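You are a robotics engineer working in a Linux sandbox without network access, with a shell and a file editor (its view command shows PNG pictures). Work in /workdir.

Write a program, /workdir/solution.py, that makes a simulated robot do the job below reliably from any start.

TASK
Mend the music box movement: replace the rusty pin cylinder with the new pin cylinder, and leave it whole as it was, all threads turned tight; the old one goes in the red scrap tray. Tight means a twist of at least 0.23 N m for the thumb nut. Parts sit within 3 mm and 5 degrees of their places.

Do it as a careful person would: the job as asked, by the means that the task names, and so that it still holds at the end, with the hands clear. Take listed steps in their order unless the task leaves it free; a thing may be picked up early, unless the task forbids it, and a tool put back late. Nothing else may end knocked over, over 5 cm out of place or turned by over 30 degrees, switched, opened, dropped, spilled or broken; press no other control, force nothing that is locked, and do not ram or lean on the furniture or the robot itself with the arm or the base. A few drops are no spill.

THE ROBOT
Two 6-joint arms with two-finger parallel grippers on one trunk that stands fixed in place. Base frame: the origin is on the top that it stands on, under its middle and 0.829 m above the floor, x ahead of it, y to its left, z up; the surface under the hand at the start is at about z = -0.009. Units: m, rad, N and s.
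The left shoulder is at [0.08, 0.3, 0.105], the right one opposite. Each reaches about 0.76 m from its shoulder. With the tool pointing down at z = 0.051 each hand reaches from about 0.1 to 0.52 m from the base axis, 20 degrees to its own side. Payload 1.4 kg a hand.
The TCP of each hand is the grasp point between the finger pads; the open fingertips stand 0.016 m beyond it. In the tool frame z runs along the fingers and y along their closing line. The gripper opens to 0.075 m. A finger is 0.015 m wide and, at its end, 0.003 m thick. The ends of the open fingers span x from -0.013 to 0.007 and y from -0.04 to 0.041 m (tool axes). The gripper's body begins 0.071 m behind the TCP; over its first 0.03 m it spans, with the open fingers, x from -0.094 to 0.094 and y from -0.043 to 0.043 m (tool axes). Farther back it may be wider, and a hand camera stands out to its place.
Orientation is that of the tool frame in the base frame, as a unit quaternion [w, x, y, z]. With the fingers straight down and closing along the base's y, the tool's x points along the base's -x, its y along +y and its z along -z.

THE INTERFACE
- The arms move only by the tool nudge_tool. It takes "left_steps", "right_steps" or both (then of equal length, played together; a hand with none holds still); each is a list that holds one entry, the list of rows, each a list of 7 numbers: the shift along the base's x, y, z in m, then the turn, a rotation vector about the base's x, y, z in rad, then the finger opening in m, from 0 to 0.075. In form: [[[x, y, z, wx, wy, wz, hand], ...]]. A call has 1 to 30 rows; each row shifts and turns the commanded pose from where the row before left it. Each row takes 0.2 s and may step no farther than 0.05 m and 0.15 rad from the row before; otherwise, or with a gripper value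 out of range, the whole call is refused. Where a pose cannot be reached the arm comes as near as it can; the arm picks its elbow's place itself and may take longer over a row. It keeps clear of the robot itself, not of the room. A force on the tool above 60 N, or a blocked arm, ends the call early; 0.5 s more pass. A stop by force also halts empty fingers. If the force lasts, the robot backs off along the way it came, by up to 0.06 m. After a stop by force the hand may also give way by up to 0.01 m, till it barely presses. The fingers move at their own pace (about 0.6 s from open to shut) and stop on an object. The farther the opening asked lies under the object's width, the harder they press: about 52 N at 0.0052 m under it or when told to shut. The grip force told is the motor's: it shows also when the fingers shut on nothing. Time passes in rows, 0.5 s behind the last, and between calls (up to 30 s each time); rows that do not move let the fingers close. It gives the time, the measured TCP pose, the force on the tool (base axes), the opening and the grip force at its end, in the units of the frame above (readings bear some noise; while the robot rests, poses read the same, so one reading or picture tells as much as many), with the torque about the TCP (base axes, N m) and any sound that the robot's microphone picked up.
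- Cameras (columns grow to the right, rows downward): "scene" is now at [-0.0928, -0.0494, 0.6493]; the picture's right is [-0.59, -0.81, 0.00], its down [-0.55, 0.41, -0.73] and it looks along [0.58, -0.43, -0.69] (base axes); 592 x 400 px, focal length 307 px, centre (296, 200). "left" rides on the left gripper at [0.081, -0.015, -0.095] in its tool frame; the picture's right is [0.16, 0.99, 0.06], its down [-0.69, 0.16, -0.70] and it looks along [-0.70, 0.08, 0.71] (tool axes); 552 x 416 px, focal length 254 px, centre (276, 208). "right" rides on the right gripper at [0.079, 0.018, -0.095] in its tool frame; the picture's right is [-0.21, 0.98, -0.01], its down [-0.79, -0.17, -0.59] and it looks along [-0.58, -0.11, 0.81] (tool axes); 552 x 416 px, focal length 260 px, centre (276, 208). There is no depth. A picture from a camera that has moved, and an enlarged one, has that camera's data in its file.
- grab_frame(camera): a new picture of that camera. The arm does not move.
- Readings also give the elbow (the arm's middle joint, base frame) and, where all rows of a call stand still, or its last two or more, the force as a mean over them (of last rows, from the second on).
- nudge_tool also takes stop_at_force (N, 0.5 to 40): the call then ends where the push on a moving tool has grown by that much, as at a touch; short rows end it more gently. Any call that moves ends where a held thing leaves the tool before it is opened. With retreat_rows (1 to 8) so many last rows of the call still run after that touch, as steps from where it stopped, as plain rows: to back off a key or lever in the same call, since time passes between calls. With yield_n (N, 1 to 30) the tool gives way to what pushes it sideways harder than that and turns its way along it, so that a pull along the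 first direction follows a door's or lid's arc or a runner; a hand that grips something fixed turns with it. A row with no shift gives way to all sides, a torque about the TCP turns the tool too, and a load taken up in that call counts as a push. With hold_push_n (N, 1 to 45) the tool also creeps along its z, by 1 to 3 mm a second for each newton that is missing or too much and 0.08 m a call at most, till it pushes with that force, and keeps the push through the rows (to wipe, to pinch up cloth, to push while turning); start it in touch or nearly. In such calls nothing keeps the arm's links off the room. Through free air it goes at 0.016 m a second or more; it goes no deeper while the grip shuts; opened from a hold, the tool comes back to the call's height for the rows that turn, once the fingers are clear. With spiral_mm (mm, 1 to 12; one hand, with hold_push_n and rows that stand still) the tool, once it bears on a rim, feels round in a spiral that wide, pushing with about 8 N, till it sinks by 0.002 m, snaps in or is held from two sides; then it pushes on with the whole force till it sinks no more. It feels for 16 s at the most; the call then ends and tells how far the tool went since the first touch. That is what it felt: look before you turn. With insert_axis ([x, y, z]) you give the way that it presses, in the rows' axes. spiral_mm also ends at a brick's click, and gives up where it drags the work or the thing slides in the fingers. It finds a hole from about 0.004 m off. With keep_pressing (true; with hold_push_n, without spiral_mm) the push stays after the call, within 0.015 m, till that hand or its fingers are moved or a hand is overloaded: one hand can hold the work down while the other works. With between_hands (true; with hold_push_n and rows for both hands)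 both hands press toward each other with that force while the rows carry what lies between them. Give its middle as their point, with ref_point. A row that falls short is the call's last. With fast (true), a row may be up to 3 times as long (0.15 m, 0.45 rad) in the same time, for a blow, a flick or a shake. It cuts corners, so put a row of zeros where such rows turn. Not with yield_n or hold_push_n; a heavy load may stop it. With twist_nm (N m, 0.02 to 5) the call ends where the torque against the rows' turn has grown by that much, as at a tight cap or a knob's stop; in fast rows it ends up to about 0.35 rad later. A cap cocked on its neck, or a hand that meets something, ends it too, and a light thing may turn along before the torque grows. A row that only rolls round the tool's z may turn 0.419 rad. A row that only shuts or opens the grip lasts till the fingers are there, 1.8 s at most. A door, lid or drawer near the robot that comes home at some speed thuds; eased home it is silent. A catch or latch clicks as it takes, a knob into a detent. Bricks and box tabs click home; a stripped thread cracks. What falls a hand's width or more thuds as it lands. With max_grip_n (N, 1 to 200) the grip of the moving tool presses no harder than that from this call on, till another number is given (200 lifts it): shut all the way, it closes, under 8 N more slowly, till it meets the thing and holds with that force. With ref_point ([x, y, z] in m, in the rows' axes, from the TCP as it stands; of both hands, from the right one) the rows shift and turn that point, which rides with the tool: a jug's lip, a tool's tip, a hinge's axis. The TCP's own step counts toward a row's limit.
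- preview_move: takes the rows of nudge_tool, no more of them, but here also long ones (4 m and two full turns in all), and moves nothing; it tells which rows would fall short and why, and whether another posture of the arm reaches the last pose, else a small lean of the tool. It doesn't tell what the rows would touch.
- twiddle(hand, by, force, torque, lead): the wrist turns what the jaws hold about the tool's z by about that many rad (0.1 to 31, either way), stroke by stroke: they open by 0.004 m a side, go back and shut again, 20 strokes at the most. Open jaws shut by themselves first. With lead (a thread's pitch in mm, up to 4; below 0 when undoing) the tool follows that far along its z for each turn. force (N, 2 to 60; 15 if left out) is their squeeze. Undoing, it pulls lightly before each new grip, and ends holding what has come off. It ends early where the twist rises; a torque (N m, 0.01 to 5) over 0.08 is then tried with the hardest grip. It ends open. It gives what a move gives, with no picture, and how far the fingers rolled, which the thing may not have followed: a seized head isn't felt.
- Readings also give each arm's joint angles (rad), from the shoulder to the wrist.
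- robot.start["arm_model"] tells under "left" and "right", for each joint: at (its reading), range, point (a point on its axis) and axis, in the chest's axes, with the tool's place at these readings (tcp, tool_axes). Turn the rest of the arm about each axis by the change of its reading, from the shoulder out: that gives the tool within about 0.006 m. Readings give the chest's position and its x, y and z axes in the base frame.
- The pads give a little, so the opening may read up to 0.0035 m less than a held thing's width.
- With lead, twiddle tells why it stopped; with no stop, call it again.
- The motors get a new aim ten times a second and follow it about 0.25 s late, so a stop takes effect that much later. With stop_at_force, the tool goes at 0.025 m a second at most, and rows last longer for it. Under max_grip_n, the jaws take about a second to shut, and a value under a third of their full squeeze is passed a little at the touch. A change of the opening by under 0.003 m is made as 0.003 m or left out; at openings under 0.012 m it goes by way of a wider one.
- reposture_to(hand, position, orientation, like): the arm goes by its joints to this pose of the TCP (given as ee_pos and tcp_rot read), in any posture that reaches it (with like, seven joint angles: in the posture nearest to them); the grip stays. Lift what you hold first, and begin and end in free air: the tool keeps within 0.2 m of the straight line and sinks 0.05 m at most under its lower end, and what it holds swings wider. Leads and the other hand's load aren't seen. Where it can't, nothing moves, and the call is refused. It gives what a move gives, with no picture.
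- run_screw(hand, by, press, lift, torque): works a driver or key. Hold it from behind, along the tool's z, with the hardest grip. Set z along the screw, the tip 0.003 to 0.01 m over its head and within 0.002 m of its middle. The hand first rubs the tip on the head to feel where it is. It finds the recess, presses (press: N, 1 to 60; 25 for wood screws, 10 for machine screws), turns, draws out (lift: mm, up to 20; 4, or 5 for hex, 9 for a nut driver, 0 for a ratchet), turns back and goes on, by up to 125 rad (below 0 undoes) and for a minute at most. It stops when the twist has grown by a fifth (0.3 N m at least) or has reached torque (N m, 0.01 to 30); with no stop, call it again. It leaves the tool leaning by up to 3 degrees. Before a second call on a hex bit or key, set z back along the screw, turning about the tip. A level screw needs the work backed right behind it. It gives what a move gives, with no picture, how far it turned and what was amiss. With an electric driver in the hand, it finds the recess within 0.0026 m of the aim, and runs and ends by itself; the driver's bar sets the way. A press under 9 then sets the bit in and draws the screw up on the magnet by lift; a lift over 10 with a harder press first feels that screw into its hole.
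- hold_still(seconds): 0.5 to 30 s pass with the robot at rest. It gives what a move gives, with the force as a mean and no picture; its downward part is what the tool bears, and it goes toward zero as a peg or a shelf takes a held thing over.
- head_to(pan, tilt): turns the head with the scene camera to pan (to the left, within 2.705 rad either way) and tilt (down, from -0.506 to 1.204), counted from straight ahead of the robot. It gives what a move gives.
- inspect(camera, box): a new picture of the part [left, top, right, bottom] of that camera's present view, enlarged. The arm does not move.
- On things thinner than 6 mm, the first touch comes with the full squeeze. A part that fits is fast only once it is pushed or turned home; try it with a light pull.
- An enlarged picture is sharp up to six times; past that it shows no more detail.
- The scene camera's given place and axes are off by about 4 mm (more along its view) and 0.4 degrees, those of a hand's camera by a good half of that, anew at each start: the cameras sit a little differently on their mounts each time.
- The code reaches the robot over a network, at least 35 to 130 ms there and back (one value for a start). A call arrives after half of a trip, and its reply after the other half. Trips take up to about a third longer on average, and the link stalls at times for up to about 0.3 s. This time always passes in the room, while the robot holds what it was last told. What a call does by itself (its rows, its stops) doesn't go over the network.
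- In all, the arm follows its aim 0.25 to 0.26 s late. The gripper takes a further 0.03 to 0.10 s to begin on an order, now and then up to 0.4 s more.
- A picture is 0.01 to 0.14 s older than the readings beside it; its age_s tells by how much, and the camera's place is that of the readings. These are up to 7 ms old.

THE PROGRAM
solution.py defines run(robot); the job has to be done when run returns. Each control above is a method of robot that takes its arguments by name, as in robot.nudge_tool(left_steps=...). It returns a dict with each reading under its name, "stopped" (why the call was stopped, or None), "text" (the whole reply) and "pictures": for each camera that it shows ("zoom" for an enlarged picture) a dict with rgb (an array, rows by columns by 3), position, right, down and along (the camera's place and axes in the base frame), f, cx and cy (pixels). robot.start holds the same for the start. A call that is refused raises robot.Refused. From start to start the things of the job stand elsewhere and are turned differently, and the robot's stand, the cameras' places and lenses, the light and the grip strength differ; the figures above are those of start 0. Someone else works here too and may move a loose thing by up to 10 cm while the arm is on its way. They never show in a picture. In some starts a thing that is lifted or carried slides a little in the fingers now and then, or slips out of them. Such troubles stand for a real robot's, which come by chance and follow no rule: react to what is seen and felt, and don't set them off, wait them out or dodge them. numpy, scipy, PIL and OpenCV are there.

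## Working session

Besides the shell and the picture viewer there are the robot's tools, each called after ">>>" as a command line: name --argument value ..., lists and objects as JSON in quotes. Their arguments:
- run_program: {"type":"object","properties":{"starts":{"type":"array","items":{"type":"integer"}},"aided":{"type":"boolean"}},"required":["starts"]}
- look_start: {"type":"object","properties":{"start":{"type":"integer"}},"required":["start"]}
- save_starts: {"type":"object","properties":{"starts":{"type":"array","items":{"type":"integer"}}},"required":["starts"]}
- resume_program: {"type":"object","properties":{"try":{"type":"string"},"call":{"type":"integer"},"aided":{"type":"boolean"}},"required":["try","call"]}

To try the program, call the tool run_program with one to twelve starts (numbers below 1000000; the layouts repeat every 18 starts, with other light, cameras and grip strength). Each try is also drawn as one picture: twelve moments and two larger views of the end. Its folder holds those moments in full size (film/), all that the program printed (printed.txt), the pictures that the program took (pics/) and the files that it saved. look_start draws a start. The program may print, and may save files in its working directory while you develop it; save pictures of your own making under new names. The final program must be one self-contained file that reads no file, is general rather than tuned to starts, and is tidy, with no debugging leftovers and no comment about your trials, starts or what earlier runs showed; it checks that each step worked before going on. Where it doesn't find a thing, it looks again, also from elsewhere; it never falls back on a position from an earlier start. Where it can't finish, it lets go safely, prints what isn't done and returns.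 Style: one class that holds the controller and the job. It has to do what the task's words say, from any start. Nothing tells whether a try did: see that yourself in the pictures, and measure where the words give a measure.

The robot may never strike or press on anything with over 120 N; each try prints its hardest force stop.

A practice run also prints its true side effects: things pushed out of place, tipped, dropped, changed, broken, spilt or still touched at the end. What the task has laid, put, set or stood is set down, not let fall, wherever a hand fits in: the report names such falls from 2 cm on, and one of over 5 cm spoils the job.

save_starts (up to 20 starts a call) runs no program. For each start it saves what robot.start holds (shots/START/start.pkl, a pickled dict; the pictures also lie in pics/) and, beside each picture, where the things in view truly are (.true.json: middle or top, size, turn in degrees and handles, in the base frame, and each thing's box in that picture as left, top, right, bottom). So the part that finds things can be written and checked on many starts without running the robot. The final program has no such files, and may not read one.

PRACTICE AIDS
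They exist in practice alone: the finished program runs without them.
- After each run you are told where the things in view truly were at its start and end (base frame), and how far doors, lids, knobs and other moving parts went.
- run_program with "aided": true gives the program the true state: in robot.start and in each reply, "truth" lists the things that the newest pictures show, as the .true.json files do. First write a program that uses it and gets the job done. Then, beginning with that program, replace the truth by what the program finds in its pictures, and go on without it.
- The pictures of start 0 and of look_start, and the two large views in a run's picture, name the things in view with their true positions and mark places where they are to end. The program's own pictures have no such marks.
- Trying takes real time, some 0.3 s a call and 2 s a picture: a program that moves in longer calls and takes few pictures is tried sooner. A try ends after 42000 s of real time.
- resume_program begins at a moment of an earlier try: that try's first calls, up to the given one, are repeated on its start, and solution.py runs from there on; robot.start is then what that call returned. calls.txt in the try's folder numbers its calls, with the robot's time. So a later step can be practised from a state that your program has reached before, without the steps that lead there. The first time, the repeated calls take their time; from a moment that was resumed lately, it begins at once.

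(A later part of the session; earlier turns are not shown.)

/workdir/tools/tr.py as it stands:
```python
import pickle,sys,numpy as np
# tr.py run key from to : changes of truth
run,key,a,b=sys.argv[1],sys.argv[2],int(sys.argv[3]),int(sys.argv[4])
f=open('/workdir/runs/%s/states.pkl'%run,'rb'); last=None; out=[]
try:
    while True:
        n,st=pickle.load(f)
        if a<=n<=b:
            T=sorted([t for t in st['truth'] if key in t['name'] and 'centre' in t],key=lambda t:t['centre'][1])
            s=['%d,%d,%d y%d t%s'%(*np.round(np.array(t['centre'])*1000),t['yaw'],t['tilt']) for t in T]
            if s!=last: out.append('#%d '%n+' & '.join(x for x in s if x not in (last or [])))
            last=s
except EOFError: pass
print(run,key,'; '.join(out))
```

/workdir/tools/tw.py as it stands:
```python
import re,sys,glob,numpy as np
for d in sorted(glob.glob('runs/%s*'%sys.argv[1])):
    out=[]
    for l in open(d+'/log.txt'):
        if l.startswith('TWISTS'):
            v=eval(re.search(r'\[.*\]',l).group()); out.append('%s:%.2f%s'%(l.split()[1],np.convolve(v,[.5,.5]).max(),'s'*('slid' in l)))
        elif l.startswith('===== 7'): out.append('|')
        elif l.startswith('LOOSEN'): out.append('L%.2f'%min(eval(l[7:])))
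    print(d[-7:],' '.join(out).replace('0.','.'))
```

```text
truly, parts that move: hair dryer switch turns from 0 (shut) to 50 (open) degrees: -0 at the start, -0 to -0 on the way, -0 at the end; roller heater lid turns from 0 (shut) to 95 (open) degrees: -0 at the start, -0 to -0 on the way, -0 at the end; roller heater switch turns from 0 (shut) to 50 (open) degrees: -0 at the start, -0 to -0 on the way, -0 at the end; curling wand switch turns from 0 (shut) to 50 (open) degrees: -0 at the start, -0 to -0 on the way, -0 at the end; wax heat dial turns from 0 (shut) to 140 (open) degrees: 0 at the start, 0 to 0 on the way, 0 at the end; cleaner start button slides from 0 (shut) to 3 (open) mm: -0 at the start, -0 to -0 on the way, -0 at the end; nail lamp button slides from 0 (shut) to 3 (open) mm: -0 at the start, -0 to -0 on the way, -0 at the end
Trying again: the far side nut slipped out of the fingers.
Trying again: the far side nut is not where it was.
Trying again: the far side nut is not where it was.
Trying again: the key side nut is not where it was.
The new cylinder is in, the keeper is on, both nuts are tight and the rusty cylinder is in the tray.

start 94: the program ran to its end; ended at 974 s after 540 calls; force stops 0; side effects: none; picture: runs/054_start94/film.png
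truly, at the start (base frame, m): new pin cylinder middle [0.395, -0.307, 0.025], turned -82.0 degrees; bearing keeper middle [0.369, -0.109, 0.058], turned -82.0 degrees; thumb nut middle [0.351, -0.048, 0.061], turned 93.0 degrees; thumb nut middle [0.369, -0.172, 0.059], turned -82.0 degrees; rusty pin cylinder middle [0.36, -0.11, 0.045], turned -82.0 degrees; red scrap tray top [0.301, -0.317, 0.006], turned -82.0 degrees; roller heater lid middle [0.471, 0.294, 0.096], turned to -0.0 degrees (shut 0.0, open 95.0); roller heater middle [0.472, 0.294, 0.03], turned -82.0 degrees; hair dryer switch middle [0.295, 0.317, 0.042], turned to -0.0 degrees (shut 0.0, open 50.0); roller heater switch middle [0.413, 0.21, 0.023], turned to -0.0 degrees (shut 0.0, open 50.0); red scrap tray middle [0.301, -0.317, 0.01], turned -82.0 degrees; hot roller middle [0.294, 0.375, 0.025], turned 98.0 degrees; repair board middle [0.331, -0.196, 0.012], turned -82.0 degrees; hair dryer middle [0.282, 0.282, 0.03], turned -82.0 degrees; hair dryer cord middle [0.498, 0.446, 0.05]; curling wand cord middle [0.582, -0.358, 0.044]
truly, at the end (base frame, m): new pin cylinder middle [0.358, -0.113, 0.045], turned -83.0 degrees; bearing keeper middle [0.367, -0.112, 0.058], turned -83.0 degrees; thumb nut middle [0.351, -0.051, 0.059], turned -106.0 degrees; thumb nut middle [0.366, -0.175, 0.059], turned 2.0 degrees; rusty pin cylinder middle [0.3, -0.318, 0.018], turned 99.0 degrees; red scrap tray top [0.3, -0.318, 0.006], turned -82.0 degrees; roller heater lid middle [0.471, 0.294, 0.096], turned to -0.0 degrees (shut 0.0, open 95.0); roller heater middle [0.472, 0.294, 0.03], turned -82.0 degrees; roller heater switch middle [0.413, 0.21, 0.023], turned to -0.0 degrees (shut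 0.0, open 50.0); red scrap tray middle [0.3, -0.318, 0.01], turned -82.0 degrees; hot roller middle [0.294, 0.375, 0.025], turned 98.0 degrees; repair board middle [0.33, -0.197, 0.012], turned -82.0 degrees; hair dryer middle [0.282, 0.282, 0.03], turned -82.0 degrees; hair dryer cord middle [0.498, 0.446, 0.05]; curling wand switch middle [0.332, -0.479, 0.039], turned to -0.0 degrees (shut 0.0, open 50.0); cleaner start button middle [0.354, 0.474, 0.02], slid to -0.0 (shut 0.0, open 0.003)
truly, parts that move: roller heater lid turns from 0 (shut) to 95 (open) degrees: -0 at the start, -0 to -0 on the way, -0 at the end; hair dryer switch turns from 0 (shut) to 50 (open) degrees: -0 at the start, -0 to -0 on the way, -0 at the end; roller heater switch turns from 0 (shut) to 50 (open) degrees: -0 at the start, -0 to -0 on the way, -0 at the end; cleaner start button slides from 0 (shut) to 3 (open) mm: -0 at the start, -0 to -0 on the way, -0 at the end; wax heat dial turns from 0 (shut) to 140 (open) degrees: 0 at the start, 0 to 0 on the way, 0 at the end; curling wand switch turns from 0 (shut) to 50 (open) degrees: -0 at the start, -0 to -0 on the way, -0 at the end
The new cylinder is in, the keeper is on, both nuts are tight and the rusty cylinder is in the tray.

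start 95: the program ran to its end; ended at 902 s after 481 calls; force stops 0; side effects: none; picture: runs/054_start95/film.png
truly, at the start (base frame, m): new pin cylinder middle [0.366, -0.299, 0.025], turned -92.0 degrees; bearing keeper middle [0.388, -0.102, 0.06], turned -89.0 degrees; thumb nut middle [0.378, -0.038, 0.062], turned -40.0 degrees; thumb nut middle [0.38, -0.166, 0.06], turned -89.0 degrees; rusty pin cylinder middle [0.379, -0.102, 0.046], turned -89.0 degrees; red scrap tray top [0.269, -0.292, 0.006], turned -92.0 degrees; hair dryer switch middle [0.381, 0.335, 0.042], turned to -0.0 degrees (shut 0.0, open 50.0); hair dryer middle [0.362, 0.303, 0.03], turned -92.0 degrees; hot roller middle [0.39, 0.392, 0.024], turned 88.0 degrees; roller heater lid middle [0.55, 0.28, 0.096], turned to -0.0 degrees (shut 0.0, open 95.0); roller heater switch middle [0.478, 0.208, 0.022], turned to -0.0 degrees (shut 0.0, open 50.0); red scrap tray middle [0.269, -0.292, 0.01], turned -92.0 degrees; nail lamp button middle [0.552, -0.21, 0.103], slid to -0.0 (shut 0.0, open 0.003); repair board middle [0.323, -0.176, 0.012], turned -92.0 degrees; curling wand cord middle [0.54, -0.381, 0.043]; roller heater middle [0.551, 0.28, 0.029], turned -92.0 degrees
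truly, at the end (base frame, m): new pin cylinder middle [0.376, -0.104, 0.046], turned -89.0 degrees; bearing keeper middle [0.385, -0.106, 0.059], turned -90.0 degrees; thumb nut middle [0.375, -0.041, 0.06], turned -133.0 degrees; thumb nut middle [0.377, -0.169, 0.06], turned -150.0 degrees; rusty pin cylinder middle [0.272, -0.295, 0.019], turned -92.0 degrees; red scrap tray top [0.268, -0.294, 0.006], turned -92.0 degrees; hair dryer switch middle [0.381, 0.335, 0.042], turned to -0.0 degrees (shut 0.0, open 50.0); hair dryer middle [0.362, 0.303, 0.03], turned -92.0 degrees; hot roller middle [0.39, 0.392, 0.024], turned 88.0 degrees; red scrap tray middle [0.268, -0.294, 0.01], turned -92.0 degrees; roller heater lid middle [0.55, 0.28, 0.096], turned to -0.0 degrees (shut 0.0, open 95.0); roller heater switch middle [0.478, 0.208, 0.022], turned to -0.0 degrees (shut 0.0, open 50.0); repair board middle [0.322, -0.177, 0.012], turned -92.0 degrees; roller heater middle [0.551, 0.28, 0.029], turned -92.0 degrees; curling wand switch middle [0.272, -0.454, 0.039], turned to -0.0 degrees (shut 0.0, open 50.0); cleaner start button middle [0.468, 0.479, 0.019], slid to -0.0 (shut 0.0, open 0.003)
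truly, parts that move: hair dryer switch turns from 0 (shut) to 50 (open) degrees: -0 at the start, -0 to -0 on the way, -0 at the end; roller heater lid turns from 0 (shut) to 95 (open) degrees: -0 at the start, -0 to -0 on the way, -0 at the end; roller heater switch turns from 0 (shut) to 50 (open) degrees: -0 at the start, -0 to -0 on the way, -0 at the end; nail lamp button slides from 0 (shut) to 3 (open) mm: -0 at the start, -0 to -0 on the way, -0 at the end; wax heat dial turns from 0 (shut) to 140 (open) degrees: 0 at the start, 0 to 0 on the way, 0 at the end; cleaner start button slides from 0 (shut) to 3 (open) mm: -0 at the start, -0 to -0 on the way, -0 at the end; curling wand switch turns from 0 (shut) to 50 (open) degrees: -0 at the start, -0 to -0 on the way, -0 at the end
The new cylinder is in, the keeper is on, both nuts are tight and the rusty cylinder is in the tray.

start 96: the program ran to its end; ended at 868 s after 463 calls; force stops 0; side effects: none; picture: runs/054_start96/film.png
truly, at the start (base frame, m): new pin cylinder middle [0.306, -0.371, 0.024], turned -101.0 degrees; bearing keeper middle [0.357, -0.177, 0.056], turned -97.0 degrees; thumb nut middle [0.356, -0.115, 0.058], turned 25.0 degrees; thumb nut middle [0.341, -0.236, 0.058], turned -151.0 degrees; rusty pin cylinder middle [0.349, -0.176, 0.043], turned -97.0 degrees; red scrap tray top [0.216, -0.351, 0.006], turned -101.0 degrees; hair dryer switch middle [0.417, 0.248, 0.042], turned to -0.0 degrees (shut 0.0, open 50.0); hair dryer middle [0.394, 0.219, 0.03], turned -101.0 degrees; nail lamp button middle [0.504, -0.317, 0.103], slid to -0.0 (shut 0.0, open 0.003); hot roller middle [0.435, 0.302, 0.024], turned 79.0 degrees; nail lamp middle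 [0.495, -0.259, 0.047], turned -101.0 degrees; music box movement middle [0.344, -0.175, 0.032], turned -97.0 degrees; repair board middle [0.283, -0.249, 0.011], turned -101.0 degrees; roller heater switch middle [0.494, 0.108, 0.022], turned to -0.0 degrees (shut 0.0, open 50.0); roller heater lid middle [0.577, 0.168, 0.096], turned to -0.0 degrees (shut 0.0, open 95.0); toothbrush charger middle [0.485, -0.441, 0.011], turned -101.0 degrees
truly, at the end (base frame, m): new pin cylinder middle [0.35, -0.178, 0.043], turned -97.0 degrees; bearing keeper middle [0.358, -0.179, 0.056], turned -97.0 degrees; thumb nut middle [0.357, -0.118, 0.057], turned 31.0 degrees; thumb nut middle [0.342, -0.239, 0.057], turned -80.0 degrees; rusty pin cylinder middle [0.219, -0.354, 0.018], turned -101.0 degrees; red scrap tray top [0.217, -0.352, 0.006], turned -101.0 degrees; hair dryer switch middle [0.417, 0.248, 0.042], turned to -0.0 degrees (shut 0.0, open 50.0); hair dryer middle [0.394, 0.219, 0.03], turned -101.0 degrees; hot roller middle [0.435, 0.302, 0.024], turned 79.0 degrees; repair board middle [0.283, -0.25, 0.011], turned -101.0 degrees; music box movement middle [0.344, -0.177, 0.032], turned -97.0 degrees; red scrap tray middle [0.217, -0.352, 0.009], turned -101.0 degrees; roller heater switch middle [0.494, 0.108, 0.022], turned to -0.0 degrees (shut 0.0, open 50.0); nail lamp button middle [0.504, -0.317, 0.103], slid to -0.0 (shut 0.0, open 0.003); roller heater lid middle [0.577, 0.168, 0.096], turned to -0.0 degrees (shut 0.0, open 95.0); nail lamp middle [0.495, -0.259, 0.047], turned -101.0 degrees
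truly, parts that move: hair dryer switch turns from 0 (shut) to 50 (open) degrees: -0 at the start, -0 to -0 on the way, -0 at the end; nail lamp button slides from 0 (shut) to 3 (open) mm: -0 at the start, -0 to -0 on the way, -0 at the end; roller heater switch turns from 0 (shut) to 50 (open) degrees: -0 at the start, -0 to -0 on the way, -0 at the end; roller heater lid turns from 0 (shut) to 95 (open) degrees: -0 at the start, -0 to -0 on the way, -0 at the end; wax heat dial turns from 0 (shut) to 140 (open) degrees: 0 at the start, 0 to 0 on the way, 0 at the end; cleaner start button slides from 0 (shut) to 3 (open) mm: -0 at the start, -0 to -0 on the way, -0 at the end; curling wand switch turns from 0 (shut) to 50 (open) degrees: -0 at the start, -0 to -0 on the way, -0 at the end
The new cylinder is in, the keeper is on, both nuts are tight and the rusty cylinder is in the tray.

start 97: the program ran to its end; ended at 909 s after 483 calls; force stops 0; side effects: none; picture: runs/054_start97/film.png
truly, at the start (base frame, m): new pin cylinder middle [0.335, -0.4, 0.03], turned -92.0 degrees; bearing keeper middle [0.343, -0.2, 0.064], turned -92.0 degrees; thumb nut middle [0.336, -0.137, 0.065], turned -171.0 degrees; thumb nut middle [0.333, -0.263, 0.065], turned -92.0 degrees; rusty pin cylinder middle [0.334, -0.2, 0.05], turned -92.0 degrees; hot roller middle [0.363, 0.298, 0.03], turned 106.0 degrees; hair dryer switch middle [0.344, 0.232, 0.047], turned to -0.0 degrees (shut 0.0, open 50.0); nail lamp button middle [0.52, -0.311, 0.108], slid to -0.0 (shut 0.0, open 0.003); cleaner start button middle [0.429, 0.376, 0.025], slid to -0.0 (shut 0.0, open 0.003); nail lamp middle [0.502, -0.256, 0.052], turned -92.0 degrees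; music box movement middle [0.329, -0.2, 0.039], turned -92.0 degrees; hair dryer middle [0.325, 0.199, 0.035], turned -92.0 degrees; repair board middle [0.291, -0.28, 0.017], turned -92.0 degrees; roller heater lid middle [0.514, 0.179, 0.101], turned to -0.0 degrees (shut 0.0, open 95.0); ultrasonic cleaner lid middle [0.502, 0.424, 0.099], turned to -0.0 degrees (shut 0.0, open 100.0); hair dryer cord middle [0.566, 0.324, 0.055]
truly, at the end (base frame, m): new pin cylinder middle [0.335, -0.202, 0.05], turned -92.0 degrees; bearing keeper middle [0.344, -0.203, 0.064], turned -92.0 degrees; thumb nut middle [0.337, -0.139, 0.065], turned 79.0 degrees; thumb nut middle [0.333, -0.265, 0.065], turned -176.0 degrees; rusty pin cylinder middle [0.243, -0.394, 0.023], turned 89.0 degrees; red scrap tray top [0.24, -0.395, 0.011], turned -92.0 degrees; hot roller middle [0.363, 0.298, 0.03], turned 106.0 degrees; hair dryer switch middle [0.344, 0.232, 0.047], turned to -0.0 degrees (shut 0.0, open 50.0); cleaner start button middle [0.429, 0.376, 0.025], slid to -0.0 (shut 0.0, open 0.003); repair board middle [0.291, -0.28, 0.017], turned -92.0 degrees; music box movement middle [0.33, -0.202, 0.039], turned -92.0 degrees; hair dryer middle [0.325, 0.199, 0.035], turned -92.0 degrees; roller heater lid middle [0.514, 0.179, 0.101], turned to -0.0 degrees (shut 0.0, open 95.0); ultrasonic cleaner lid middle [0.502, 0.424, 0.099], turned to -0.0 degrees (shut 0.0, open 100.0); hair dryer cord middle [0.566, 0.324, 0.055]; ultrasonic cleaner middle [0.498, 0.424, 0.047], turned -92.0 degrees
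truly, parts that move: hair dryer switch turns from 0 (shut) to 50 (open) degrees: -0 at the start, -0 to -0 on the way, -0 at the end; nail lamp button slides from 0 (shut) to 3 (open) mm: -0 at the start, -0 to -0 on the way, -0 at the end; cleaner start button slides from 0 (shut) to 3 (open) mm: -0 at the start, -0 to -0 on the way, -0 at the end; roller heater lid turns from 0 (shut) to 95 (open) degrees: -0 at the start, -0 to -0 on the way, -0 at the end; ultrasonic cleaner lid turns from 0 (shut) to 100 (open) degrees: -0 at the start, -0 to -0 on the way, -0 at the end; wax heat dial turns from 0 (shut) to 140 (open) degrees: 0 at the start, 0 to 0 on the way, 0 at the end; curling wand switch turns from 0 (shut) to 50 (open) degrees: -0 at the start, -0 to -0 on the way, -0 at the end
The new cylinder is in, the keeper is on, both nuts are tight and the rusty cylinder is in the tray.

start 98: the program ran to its end; ended at 1083 s after 536 calls; force stops 0; side effects: none; picture: runs/054_start98/film.png
truly, at the start (base frame, m): new pin cylinder middle [0.423, -0.278, 0.027], turned -76.0 degrees; bearing keeper middle [0.387, -0.098, 0.061], turned -77.0 degrees; thumb nut middle [0.364, -0.039, 0.064], turned 22.0 degrees; thumb nut middle [0.392, -0.162, 0.064], turned -101.0 degrees; rusty pin cylinder middle [0.378, -0.1, 0.047], turned -77.0 degrees; red scrap tray top [0.33, -0.299, 0.008], turned -76.0 degrees; roller heater lid middle [0.437, 0.328, 0.098], turned to -0.0 degrees (shut 0.0, open 95.0); roller heater switch middle [0.388, 0.238, 0.025], turned to -0.0 degrees (shut 0.0, open 50.0); roller heater middle [0.438, 0.328, 0.032], turned -76.0 degrees; red scrap tray middle [0.33, -0.299, 0.012], turned -76.0 degrees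; hair dryer switch middle [0.259, 0.333, 0.044], turned to -0.0 degrees (shut 0.0, open 50.0); repair board middle [0.348, -0.174, 0.014], turned -76.0 degrees; curling wand switch middle [0.377, -0.455, 0.041], turned to -0.0 degrees (shut 0.0, open 50.0); hot roller middle [0.252, 0.39, 0.027], turned 104.0 degrees; hair dryer middle [0.25, 0.296, 0.032], turned -76.0 degrees; hair dryer cord middle [0.448, 0.481, 0.052]
truly, at the end (base frame, m): new pin cylinder middle [0.372, -0.101, 0.047], turned -77.0 degrees; bearing keeper middle [0.381, -0.1, 0.061], turned -77.0 degrees; thumb nut middle [0.358, -0.039, 0.062], turned 103.0 degrees; thumb nut middle [0.386, -0.163, 0.062], turned -7.0 degrees; rusty pin cylinder middle [0.33, -0.299, 0.021], turned 105.0 degrees; red scrap tray top [0.328, -0.299, 0.008], turned -76.0 degrees; roller heater lid middle [0.437, 0.328, 0.098], turned to -0.0 degrees (shut 0.0, open 95.0); roller heater switch middle [0.388, 0.238, 0.025], turned to -0.0 degrees (shut 0.0, open 50.0); roller heater middle [0.438, 0.328, 0.032], turned -76.0 degrees; red scrap tray middle [0.328, -0.299, 0.012], turned -76.0 degrees; repair board middle [0.346, -0.174, 0.014], turned -76.0 degrees; curling wand switch middle [0.377, -0.455, 0.041], turned to -0.0 degrees (shut 0.0, open 50.0); roller heater cord middle [0.533, 0.429, 0.078]; hot roller middle [0.252, 0.39, 0.027], turned 104.0 degrees; hair dryer middle [0.25, 0.296, 0.032], turned -76.0 degrees; hair dryer cord middle [0.448, 0.481, 0.052]
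truly, parts that move: roller heater lid turns from 0 (shut) to 95 (open) degrees: -0 at the start, -0 to -0 on the way, -0 at the end; roller heater switch turns from 0 (shut) to 50 (open) degrees: -0 at the start, -0 to -0 on the way, -0 at the end; hair dryer switch turns from 0 (shut) to 50 (open) degrees: -0 at the start, -0 to -0 on the way, -0 at the end; curling wand switch turns from 0 (shut) to 50 (open) degrees: -0 at the start, -0 to -0 on the way, -0 at the end; nail lamp button slides from 0 (shut) to 3 (open) mm: -0 at the start, -0 to -0 on the way, -0 at the end; wax heat dial turns from 0 (shut) to 140 (open) degrees: 0 at the start, 0 to 0 on the way, 0 at the end
The new cylinder is in, the keeper is on, both nuts are tight and the rusty cylinder is in the tray.
```

```bash
cd /workdir; python3 tools/tw.py 054; python3 tools/jumps.py 054 | awk 'NF>1'; for r in runs/054*; do echo -n "$(basename $r): "; ./lg $(basename $r) | grep -E "twist=0.(22|18).*(stopped|torque)" | wc -l; done; ./lg 054_start93 | grep -E "^=====|Error|^sighting|^ends"; python3 tools/tr.py 054_start93 thumb 230 420 | cut -c1-900
```

```text
start74 26:.44 26:.46 26:.53 | 26:.47 26:.49 L-.55
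start85 26:.43 26:.46 33:.59 | 26:.43 26:.51 26:.46 L-.48
start87 26:.49 26:.55 | 26:.44 26:.49 26:.56 L-.53
start89 26:.47 26:.53 | 26:.45 26:.55 L-.54
start90 26:.26s 18:.39 18:.38s 10:.32 10:.35 | 26:.33s 18:.38s 10:.37 10:.27 10:.43 L-.22
start92 26:.04s 18:.34 18:.39s 10:.44 10:.35 | 26:.36s 18:.43s 10:.33 10:.38 10:.44 L-.40
start93 26:.31s 18:.46 18:.50 | 26:.25s 18:.46 18:.45 L-.36
start94 26:.32s 18:.35 18:.44 18:.50 18:.50 | 26:.40 26:.42s 18:.43 10:.47 10:.39 L-.54
start95 26:.37 26:.44 26:.55 26:.54 | 26:.34 26:.48 26:.48 L-.58
start96 26:.42 26:.46 26:.51 | 26:.43 26:.44 26:.46 L-.58
start97 26:.44 26:.46 26:.46 | 26:.42 26:.53 26:.45 L-.56
start98 26:.28s 18:.30s 10:.45 10:.53 | 26:.12s 18:.40 18:.47 18:.51 L-.58
054_start93 #193 dy-178
054_start74: 0
054_start85: 0
054_start87: 0
054_start89: 0
054_start90: 0
054_start92: 0
054_start93: 0
054_start94: 0
054_start95: 0
054_start96: 0
054_start97: 0
054_start98: 0
===== 0 lay_aside key side nut after call 13
===== 1 lay_aside far side nut after call 88
 raise LookupError(f"the {name} slipped out of the fingers")
LookupError: the far side nut slipped out of the fingers
sighting [322.9 -41.9 25.2] tilt 179 0.60
===== 2 lay_aside keeper after call 201
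===== 3 scrap rusty cylinder after call 222
===== 4 put_in new cylinder after call 241
===== 5 put_in keeper after call 273
===== 6 screw_on far side nut after call 303
 raise LookupError(f"the {name} is not where it was")
LookupError: the far side nut is not where it was
 raise LookupError(f"the {name} is not where it was")
LookupError: the far side nut is not where it was
sighting [265.3 -80.8 16.7] tilt 0 0.84
===== 7 screw_on key side nut after call 455
 raise LookupError(f"the {name} is not where it was")
LookupError: the key side nut is not where it was
sighting [280.3 -115.5 17] tilt 0 0.83
===== 8 check_on rusty cylinder after call 607
===== 9 look_over movement after call 610
054_start93 thumb #230 298,-183,13 y41 t0 & 252,-90,19 y97 t90; #311 298,-184,13 y41 t0; #330 298,-183,13 y41 t0; #333 299,-183,13 y41 t0; #340 256,-89,26 y97 t89; #342 264,-85,101 y108 t27; #345 265,-91,30 y108 t26; #346 265,-90,30 y108 t26; #347 268,-86,15 y108 t25; #348 270,-84,15 y108 t24; #349 269,-81,13 y110 t0; #365 269,-82,13 y110 t0; #366 268,-82,22 y110 t0; #368 374,-19,100 y-143 t1; #371 373,-21,80 y-143 t1; #372 373,-23,81 y-143 t1; #373 374,-23,81 y-143 t0; #376 373,-23,83 y-143 t0; #379 373,-22,71 y-143 t0; #382 373,-22,70 y-6 t0; #386 373,-22,70 y130 t0; #387 373,-22,70 y129 t0; #390 373,-22,69 y-91 t0; #394 373,-22,68 y45 t0; #398 372,-22,68 y-176 t0; #399 372,-22,68 y-178 t0; #402 372,-22,67 y-41 t0; #406 372,-22,67 y96 t0; #409 372,-21,67 y96 t0; #410 372,-21,66 y-126 t0; #411 372,-21,66 y-127 t0; #414 372,-22,66 y72 t0
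```

```bash
cd /workdir && cat tools/tw.py; ./lgs 054_start90 490 560 140 | grep -v "^movement" ; python3 tools/tr.py 054_start90 thumb 480 560
```

```text
import re,sys,glob,numpy as np
for d in sorted(glob.glob('runs/%s*'%sys.argv[1])):
    out=[]
    for l in open(d+'/log.txt'):
        if l.startswith('TWISTS'):
            v=eval(re.search(r'\[.*\]',l).group()); out.append('%s:%.2f%s'%(l.split()[1],np.convolve(v,[.5,.5]).max(),'s'*('slid' in l)))
        elif l.startswith('===== 7'): out.append('|')
        elif l.startswith('LOOSEN'): out.append('L%.2f'%min(eval(l[7:])))
    print(d[-7:],' '.join(out).replace('0.','.'))
 #490 r=[0.4 -0.4 0.3] [-0.6 -0.1 -4] n1 op0 -> [318.2 -237.3 70] [-1.9 0.7 53.2] F [0 0 13] Mz 0.4 op 22.7 51 
 #491 r=[0.3 -0.4 0.3] [-0.6 -0.1 -4] n1 op0 -> [318.1 -237.3 69.8] [-2.1 1 49.3] F [0 -1 14] Mz 0.47 op 22.7 52 
 #492 r=[0.3 -0.4 0.2] [-0.6 -0.2 -4] n1 op0 -> [318.1 -237.2 69.4] [-2.2 1.2 45.3] F [0 0 14] Mz 0.41 op 22.9 51 
 #493 r=[0.3 -0.4 0.2] [-0.6 -0.2 -4] n1 op0 -> [317.9 -237.2 68.9] [-1.9 1.2 41] F [0 -1 14] Mz 0.34 op 23.1 51 
 #494 r=[11.4 -4.5 24.9] [-0.9 -5 3.6] n5 op38 -> [318 -237.7 70] [-2.2 1 41.2] F [0 0 0] Mz 0.03 op 38.1 0 
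TWISTS 18 [0.18 0.34 0.41 0.35 0.28] 0.06 slid
#495 movement [-0.5 0.4 -0.2] [-0.1 0.2 -0.3] S0.72 hand [-36 53.3 69]
#496 key side [-0.1 0 0.1] S0.74 hand [-1.2 -0.1 6.1]
 #497 r=[-0.1 -0.6 0] [0 0.4 6.4] n12 op38 -> [318 -238.6 72] [-2.2 0.7 47.3] F [0 0 0] Mz 0.03 op 38.1 0 
#498 key side [0.4 -0.4 0.1] S0.75 hand [-1.9 0.1 8]
 #499 g200 r=[-6.9 3.3 -14.2] [0.9 2.9 -0.2] n4 op0 -> [317.6 -237.3 71.3] [-2 0.8 47.6] F [3 0 7] Mz 0.01 op 22.7 52 
 #500 r=[0.1 -0.2 0.1] [-0.3 -0.1 -4] n1 op0 -> [317.5 -238.1 71.3] [-2 0.9 46.7] F [0 -1 8] Mz 0.38 op 22.7 51 
 #501 r=[0.1 -0.2 0.1] [-0.3 -0.1 -4] n1 op0 -> [317.6 -237.9 71.1] [-2.1 1 43.5] F [-1 0 8] Mz 0.46 op 22.9 52 
 #502 r=[0.1 -0.2 0.1] [-0.3 -0.1 -4] n1 op0 -> [317.6 -237.6 70.8] [-2.2 0.8 38.6] F [0 -1 8] Mz 0.4 op 23.1 52 
 #503 r=[0.1 -0.2 0.1] [-0.3 -0.1 -4] n1 op0 -> [317.7 -237.5 70.3] [-2.3 0.7 34.3] F [0 -2 7] Mz 0.3 op 23.1 52 
 #504 r=[0.1 -0.2 0.1] [-0.4 -0.2 -4] n1 op0 -> [317.5 -237.4 70] [-2.1 0.6 29.7] F [-1 -2 6] Mz 0.26 op 23.1 51 
 #505 r=[0 -0.2 0] [-0.4 -0.2 -4] n1 op0 -> [317.9 -236.8 69.8] [-2 0.5 25.1] F [0 -1 8] Mz 0.13 op 22.7 52 
 #506 r=[5.5 -1.4 13.4] [-0.2 -2.5 2] n5 op38 -> [317.4 -237.7 70.7] [-2.2 0.4 25.2] F [0 -1 0] Mz -0.03 op 37.6 0 
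TWISTS 10 [0.32 0.4 0.34 0.24 0.2 0.07] 0.06 
#507 movement [-0.3 0.4 -0.2] [0.1 0.2 -0.2] S0.73 hand [-19.6 61.3 70]
#508 key side [-0.1 -0.2 0.4] S0.74 hand [-1 -0.2 6.9]
 #509 r=[1.3 -1 0.3] [0.7 1.6 42.9] n14 op38 -> [316.8 -239.1 71.4] [-2.1 1.1 67.8] F [-1 0 0] Mz -0.02 op 37.6 0 
 #510 r=[0.9 0.1 0.2] [0 -0.1 0.1] n12 op38 -> [317.8 -238 70.7] [-1.9 1 68.3] F [-2 -2 -1] Mz 0.04 op 37.6 0 
#511 key side [-0.4 0.3 0.2] S0.76 hand [-1.3 -0.5 6.7]
 #512 g200 r=[-8.3 4.2 -15.1] [1.3 3.3 -0.1] n4 op0 -> [317.9 -236.6 70.2] [-1.7 1.1 68.4] F [1 -1 7] Mz 0.04 op 23.1 51 
 #513 r=[0.2 -0.1 0.2] [-0.3 -0.1 -4] n1 op0 -> [318.2 -238.1 70.2] [-1.8 1.1 67] F [-2 -2 7] Mz 0.34 op 23.1 51 
 #514 r=[0.2 -0.1 0.2] [-0.4 -0.1 -4] n1 op0 -> [318.2 -237.6 69.9] [-2.1 0.6 63.1] F [-1 -2 7] Mz 0.31 op 23.1 51 
 #515 r=[0.1 -0.2 0.2] [-0.4 -0.1 -4] n1 op0 -> [317.9 -237.5 69.3] [-2 0.8 58.4] F [-2 0 8] Mz 0.19 op 22.9 51 
 #516 r=[0.1 -0.2 0.2] [-0.4 -0.1 -4] n1 op0 -> [318.1 -237.1 69.1] [-2.2 0.7 53.9] F [1 -1 7] Mz 0.17 op 22.7 51 
 #517 r=[0.1 -0.2 0.1] [-0.4 -0.1 -4] n1 op0 -> [318.2 -237 69] [-1.9 0.6 50.7] F [0 1 7] Mz 0.25 op 22.4 52 
 #518 r=[0.1 -0.2 0.1] [-0.4 -0.1 -4] n1 op0 -> [318.1 -236.7 69.3] [-2 0.8 47.4] F [-2 -1 6] Mz 0.39 op 22.4 52 
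 #519 r=[6.5 -2.9 13.9] [-0.6 -2.9 3.5] n5 op38 -> [318.1 -237.5 69.8] [-2.1 0.8 47.6] F [-1 1 -2] Mz -0.02 op 38.5 0 
TWISTS 10 [0.28 0.25 0.13 0.11 0.19 0.33] 0.06 
#520 movement [0.4 -0.8 0.4] [0 -0.1 -0.2] S0.74 hand [-40.6 48.8 68.9]
#521 key side [-0.1 0 -0.4] S0.73 hand [0.1 -0.3 5.8]
 #522 r=[0.4 -1.2 0.9] [0.1 0.2 10.3] n12 op38 -> [318.6 -240 73.7] [-2 0.6 57.9] F [-1 0 -2] Mz 0.01 op 38.5 0 
 #523 r=[-0.7 0.5 -1.1] [0 0.1 -0.1] n12 op38 -> [317 -238.9 72.1] [-2.1 0.7 57.8] F [2 0 0] Mz 0.06 op 38.5 0 
#524 key side [0.4 1.1 -0.3] S0.78 hand [-2.8 -0.1 8.1]
 #525 g200 r=[-7.6 3.8 -14.6] [1.2 3.1 -0.1] n4 op0 -> [316.7 -238.1 71.4] [-1.8 0.9 57.7] F [-1 -2 9] Mz -0.03 op 22.9 52 
 #526 r=[0.1 -0.2 0.2] [-0.3 -0.1 -4] n1 op0 -> [316.9 -238.3 71.3] [-1.9 0.7 55.3] F [-2 -1 8] Mz 0.13 op 22.9 52 
 #527 r=[0.1 -0.2 0.1] [-0.3 -0.1 -4] n1 op0 -> [317.1 -237.9 71.1] [-1.8 0.4 51.7] F [-1 0 10] Mz 0.14 op 22.7 51 
 #528 r=[0.1 -0.2 0.1] [-0.3 -0.1 -4] n1 op0 -> [317.3 -237.8 71] [-2 0.5 48.7] F [2 0 9] Mz 0.3 op 22.4 52 
 #529 r=[0.1 -0.2 0.1] [-0.3 -0.1 -4] n1 op0 -> [317.2 -237.7 70.8] [-1.8 0.5 45.2] F [0 0 9] Mz 0.44 op 22.7 52 
 #530 r=[0.1 -0.2 0.1] [-0.3 -0.1 -4] n1 op0 -> [317.2 -237.7 70.7] [-1.8 0.6 41.7] F [0 1 8] Mz 0.53 op 22.7 51 
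 #531 r=[0.1 -0.2 0.1] [-0.3 -0.1 -4] n1 op0 -> [317.3 -237.6 70.5] [-2 0.8 37.1] F [3 1 8] Mz 0.46 op 23.1 52 
 #532 r=[6 -2.2 13.6] [-0.4 -2.7 3.6] n5 op38 -> [317.3 -238 71.1] [-2 0.6 37.2] F [2 1 0] Mz -0.03 op 37.8 0 
TWISTS 10 [0.07 0.08 0.24 0.38 0.47 0.4] 0.06 
#533 movement [-0.1 -0.8 -0.1] [-0.1 -0.1 -0.1] S0.72 hand [-32.2 55.4 70.4]
TRUE new p [309 -172 42] y-83 t0; beari [318 -171 56] y-82 t0; thumb [301 -108 57] y50 t0; thumb [317 -235 57] y-178 t0; rusty [231 -374 15]
===== 8 check_on rusty cylinder after call 533
 #534 r=[-68.4 -143.4 40.6] [-0.4 -0.6 -59.7] n9 op70 -> [249.6 -382.7 113.1] [-1.9 1.8 -22.2] F [0 0 0] Mz 0.06 op 70.0 0 
#535 tray 5 [array([224.9 -371.7 -2.7 70.1 134.7])]
#536 rusty cy [-0.1 -0.9 0.8] [0.5 -0.1 -0.4] S0.66 hand [23 0.9 97.4]
TRUE new p [309 -172 42] y-83 t0; beari [318 -171 56] y-82 t0; thumb [301 -108 57] y50 t0; thumb [317 -235 57] y-178 t0; rusty [231 -374 15]
===== 9 look_over movement after call 536
 #537 r=[43.7 204.7 -0.2] [-0.2 0.5 53.5] n10 op70 -> [290.6 -178.4 111.9] [-2 0.3 30] F [-3 -3 -3] Mz -0.03 op 70.0 0 
#538 movement [-1.9 1.5 0.8] [0.3 0.3 0.2] S0.75 hand [-19.3 -5.1 111.3]
new cyli [0.3 0.7 -1.1] [0.1 0 -0.4] S0.79 hand [-19.1 -6.3 68.3]
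SITS [-0.1 0.9 -0.2] [0.8 0.1 0.7]
keeper [-0.2 -0.3 0.2] [0.4 -0.2 0.2] S0.79 hand [-19.3 -6.2 64.4]
SITS [-0.3 0.8 0] [0 0.5 -0.6]
key side [0.1 -0.2 0.4] [0 -0.4 0] S0.86 hand [4.3 -64.8 48.3]
SITS [-0.5 0.2 0.6] [0.2 0.4 0]
far side [0 0 -0.1] [0.2 -0.2 0] S0.88 hand [-44 53.4 47.5]
SITS [-0.2 -0.2 0.4] [0 0.3 0]
 #539 r=[-1.5 -1.4 0] [0.1 -0.1 -0.8] n2 op70 -> [290.5 -178.5 112] [-2 0.3 29.9] F [4 2 2] Mz 0.01 op 70.0 0 
 #540 r=[33.2 -122 28.6] [0.4 1.5 -29.4] n7 op70 -> [321.1 -298.8 141] [-1.3 2.2 0.8] F [-5 1 -2] Mz -0.02 op 70.0 0 
TRUE new p [309 -172 42] y-83 t0; beari [318 -171 56] y-82 t0; thumb [301 -108 57] y50 t0; thumb [317 -235 57] y-178 t0; rusty [231 -374 15]
 #541 r=[-21.4 189 -38.7] [-0.5 -1.5 23.2] n9 op38 -> [303.4 -112.5 111] [-1.4 -0.2 23.7] F [0 1 2] Mz 0.01 op 37.8 0 
#542 movement [0.3 2.2 0.1] [0.4 -0.2 0] S0.72 hand [17.4 -58.6 109.7]
far side [0.3 -0.2 -0.2] S0.74 hand [-1.2 2.3 46.6]
 #543 r=[0.1 1.2 -31.7] [0.4 -0.2 0] n13 op38 -> [302.7 -111.4 71.4] [-1.8 -0.3 23.6] F [0 -1 -1] Mz 0.01 op 37.8 0 
#544 far side [-0.7 -0.1 0] S0.66 hand [-0.9 1.3 6.8]
 #545 r=[-1.2 0.4 0.5] [0.1 0.2 0.1] n12 op38 -> [301.1 -110.4 70.7] [-1.8 0.1 23.7] F [-1 -1 -1] Mz 0.02 op 37.8 0 
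#546 far side [0.1 0.2 0] S0.68 hand [-2.1 -0.2 6.1]
 #547 g200 r=[-8.2 -6.2 -31.9] [-3.3 4.3 -0.2] n4 op0 -> [301.3 -110.3 69.4] [-2 0.3 23.8] F [-2 -1 16] Mz -0.06 op 23.1 52 
 #548 r=[-0.1 0.2 0] [0.2 0.2 1.4] n1 op0 -> [301.1 -110.1 69.4] [-2.1 0.5 23.9] F [0 -1 16] Mz -0.08 op 23.1 52 
 #549 r=[-0.1 0.2 0] [0.2 0.2 1.4] n1 op0 -> [300.9 -109.8 69.3] [-2 0.7 25] F [-1 0 16] Mz -0.22 op 23.1 52 
 #550 r=[-0.1 0.2 0] [0.2 0.2 1.4] n1 op0 -> [300.9 -109.8 69.2] [-1.7 1 26.3] F [-1 0 15] Mz -0.19 op 23.1 51 
 #551 r=[-0.1 0.2 0] [0.2 0.2 1.4] n1 op0 -> [300.8 -109.6 69.2] [-1.6 1.4 27.7] F [-1 -1 15] Mz -0.17 op 22.9 52 
 #552 r=[-0.1 0.2 0] [0.2 0.2 1.4] n1 op0 -> [300.7 -109.6 69.1] [-1.5 1.3 29.1] F [3 2 17] Mz -0.14 op 22.9 52 
 #553 r=[-0.1 0.2 0] [0.2 0.2 1.4] n1 op0 -> [300.8 -109.5 68.9] [-1.4 1.3 30.8] F [2 1 17] Mz -0.17 op 22.9 52 
 #554 r=[-0.1 0.2 0] [0.2 0.2 1.4] n1 op0 -> [300.9 -109.5 68.8] [-1.4 1.3 31.8] F [4 3 17] Mz -0.14 op 22.7 51 
 #555 r=[-0.1 0.2 0] [0.2 0.2 1.4] n1 op0 -> [300.9 -109.4 68.7] [-1.3 1.2 33.7] F [2 2 16] Mz -0.12 op 22.7 52 
 #556 r=[-0.1 0.2 0] [0.2 0.2 1.4] n1 op0 -> [301 -109.6 68.4] [-1.5 1.2 35] F [0 0 16] Mz -0.14 op 22.7 51 
 #557 r=[-0.1 0.2 0] [0.2 0.2 1.4] n1 op0 -> [301 -109.7 68.2] [-1.4 1.2 36] F [-1 0 14] Mz -0.19 op 22.7 52 
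LOOSEN [-0.08 -0.22 -0.19 -0.17 -0.14 -0.17 -0.14 -0.12 -0.14 -0.19]
 #558 r=[9.8 3.8 32.1] [2.4 -5 -1.8] n5 op38 -> [301.9 -110.9 69.6] [-1.6 0.8 35.8] F [1 1 -1] Mz 0.06 op 38.5 0 
 #559 r=[21.7 -191.3 69.5] [0 1.3 -35.4] n10 op38 -> [322.5 -303.5 140.8] [-1 2.3 0.5] F [-3 1 -3] Mz -0.02 op 38.5 0 
054_start90 thumb #480 318,-235,57 y-167 t0 & 301,-108,57 y51 t0; #481 318,-235,57 y-168 t0; #491 318,-235,57 y-171 t0; #492 318,-235,57 y-172 t0; #493 318,-235,57 y-173 t0; #501 318,-235,57 y-174 t0; #502 318,-235,57 y-175 t0; #512 317,-235,57 y-175 t0; #514 317,-235,57 y-176 t0; #529 317,-235,57 y-177 t0; #531 317,-235,57 y-178 t0; #532 301,-108,57 y50 t0; #547 301,-108,57 y51 t0; #557 301,-108,57 y52 t0
```

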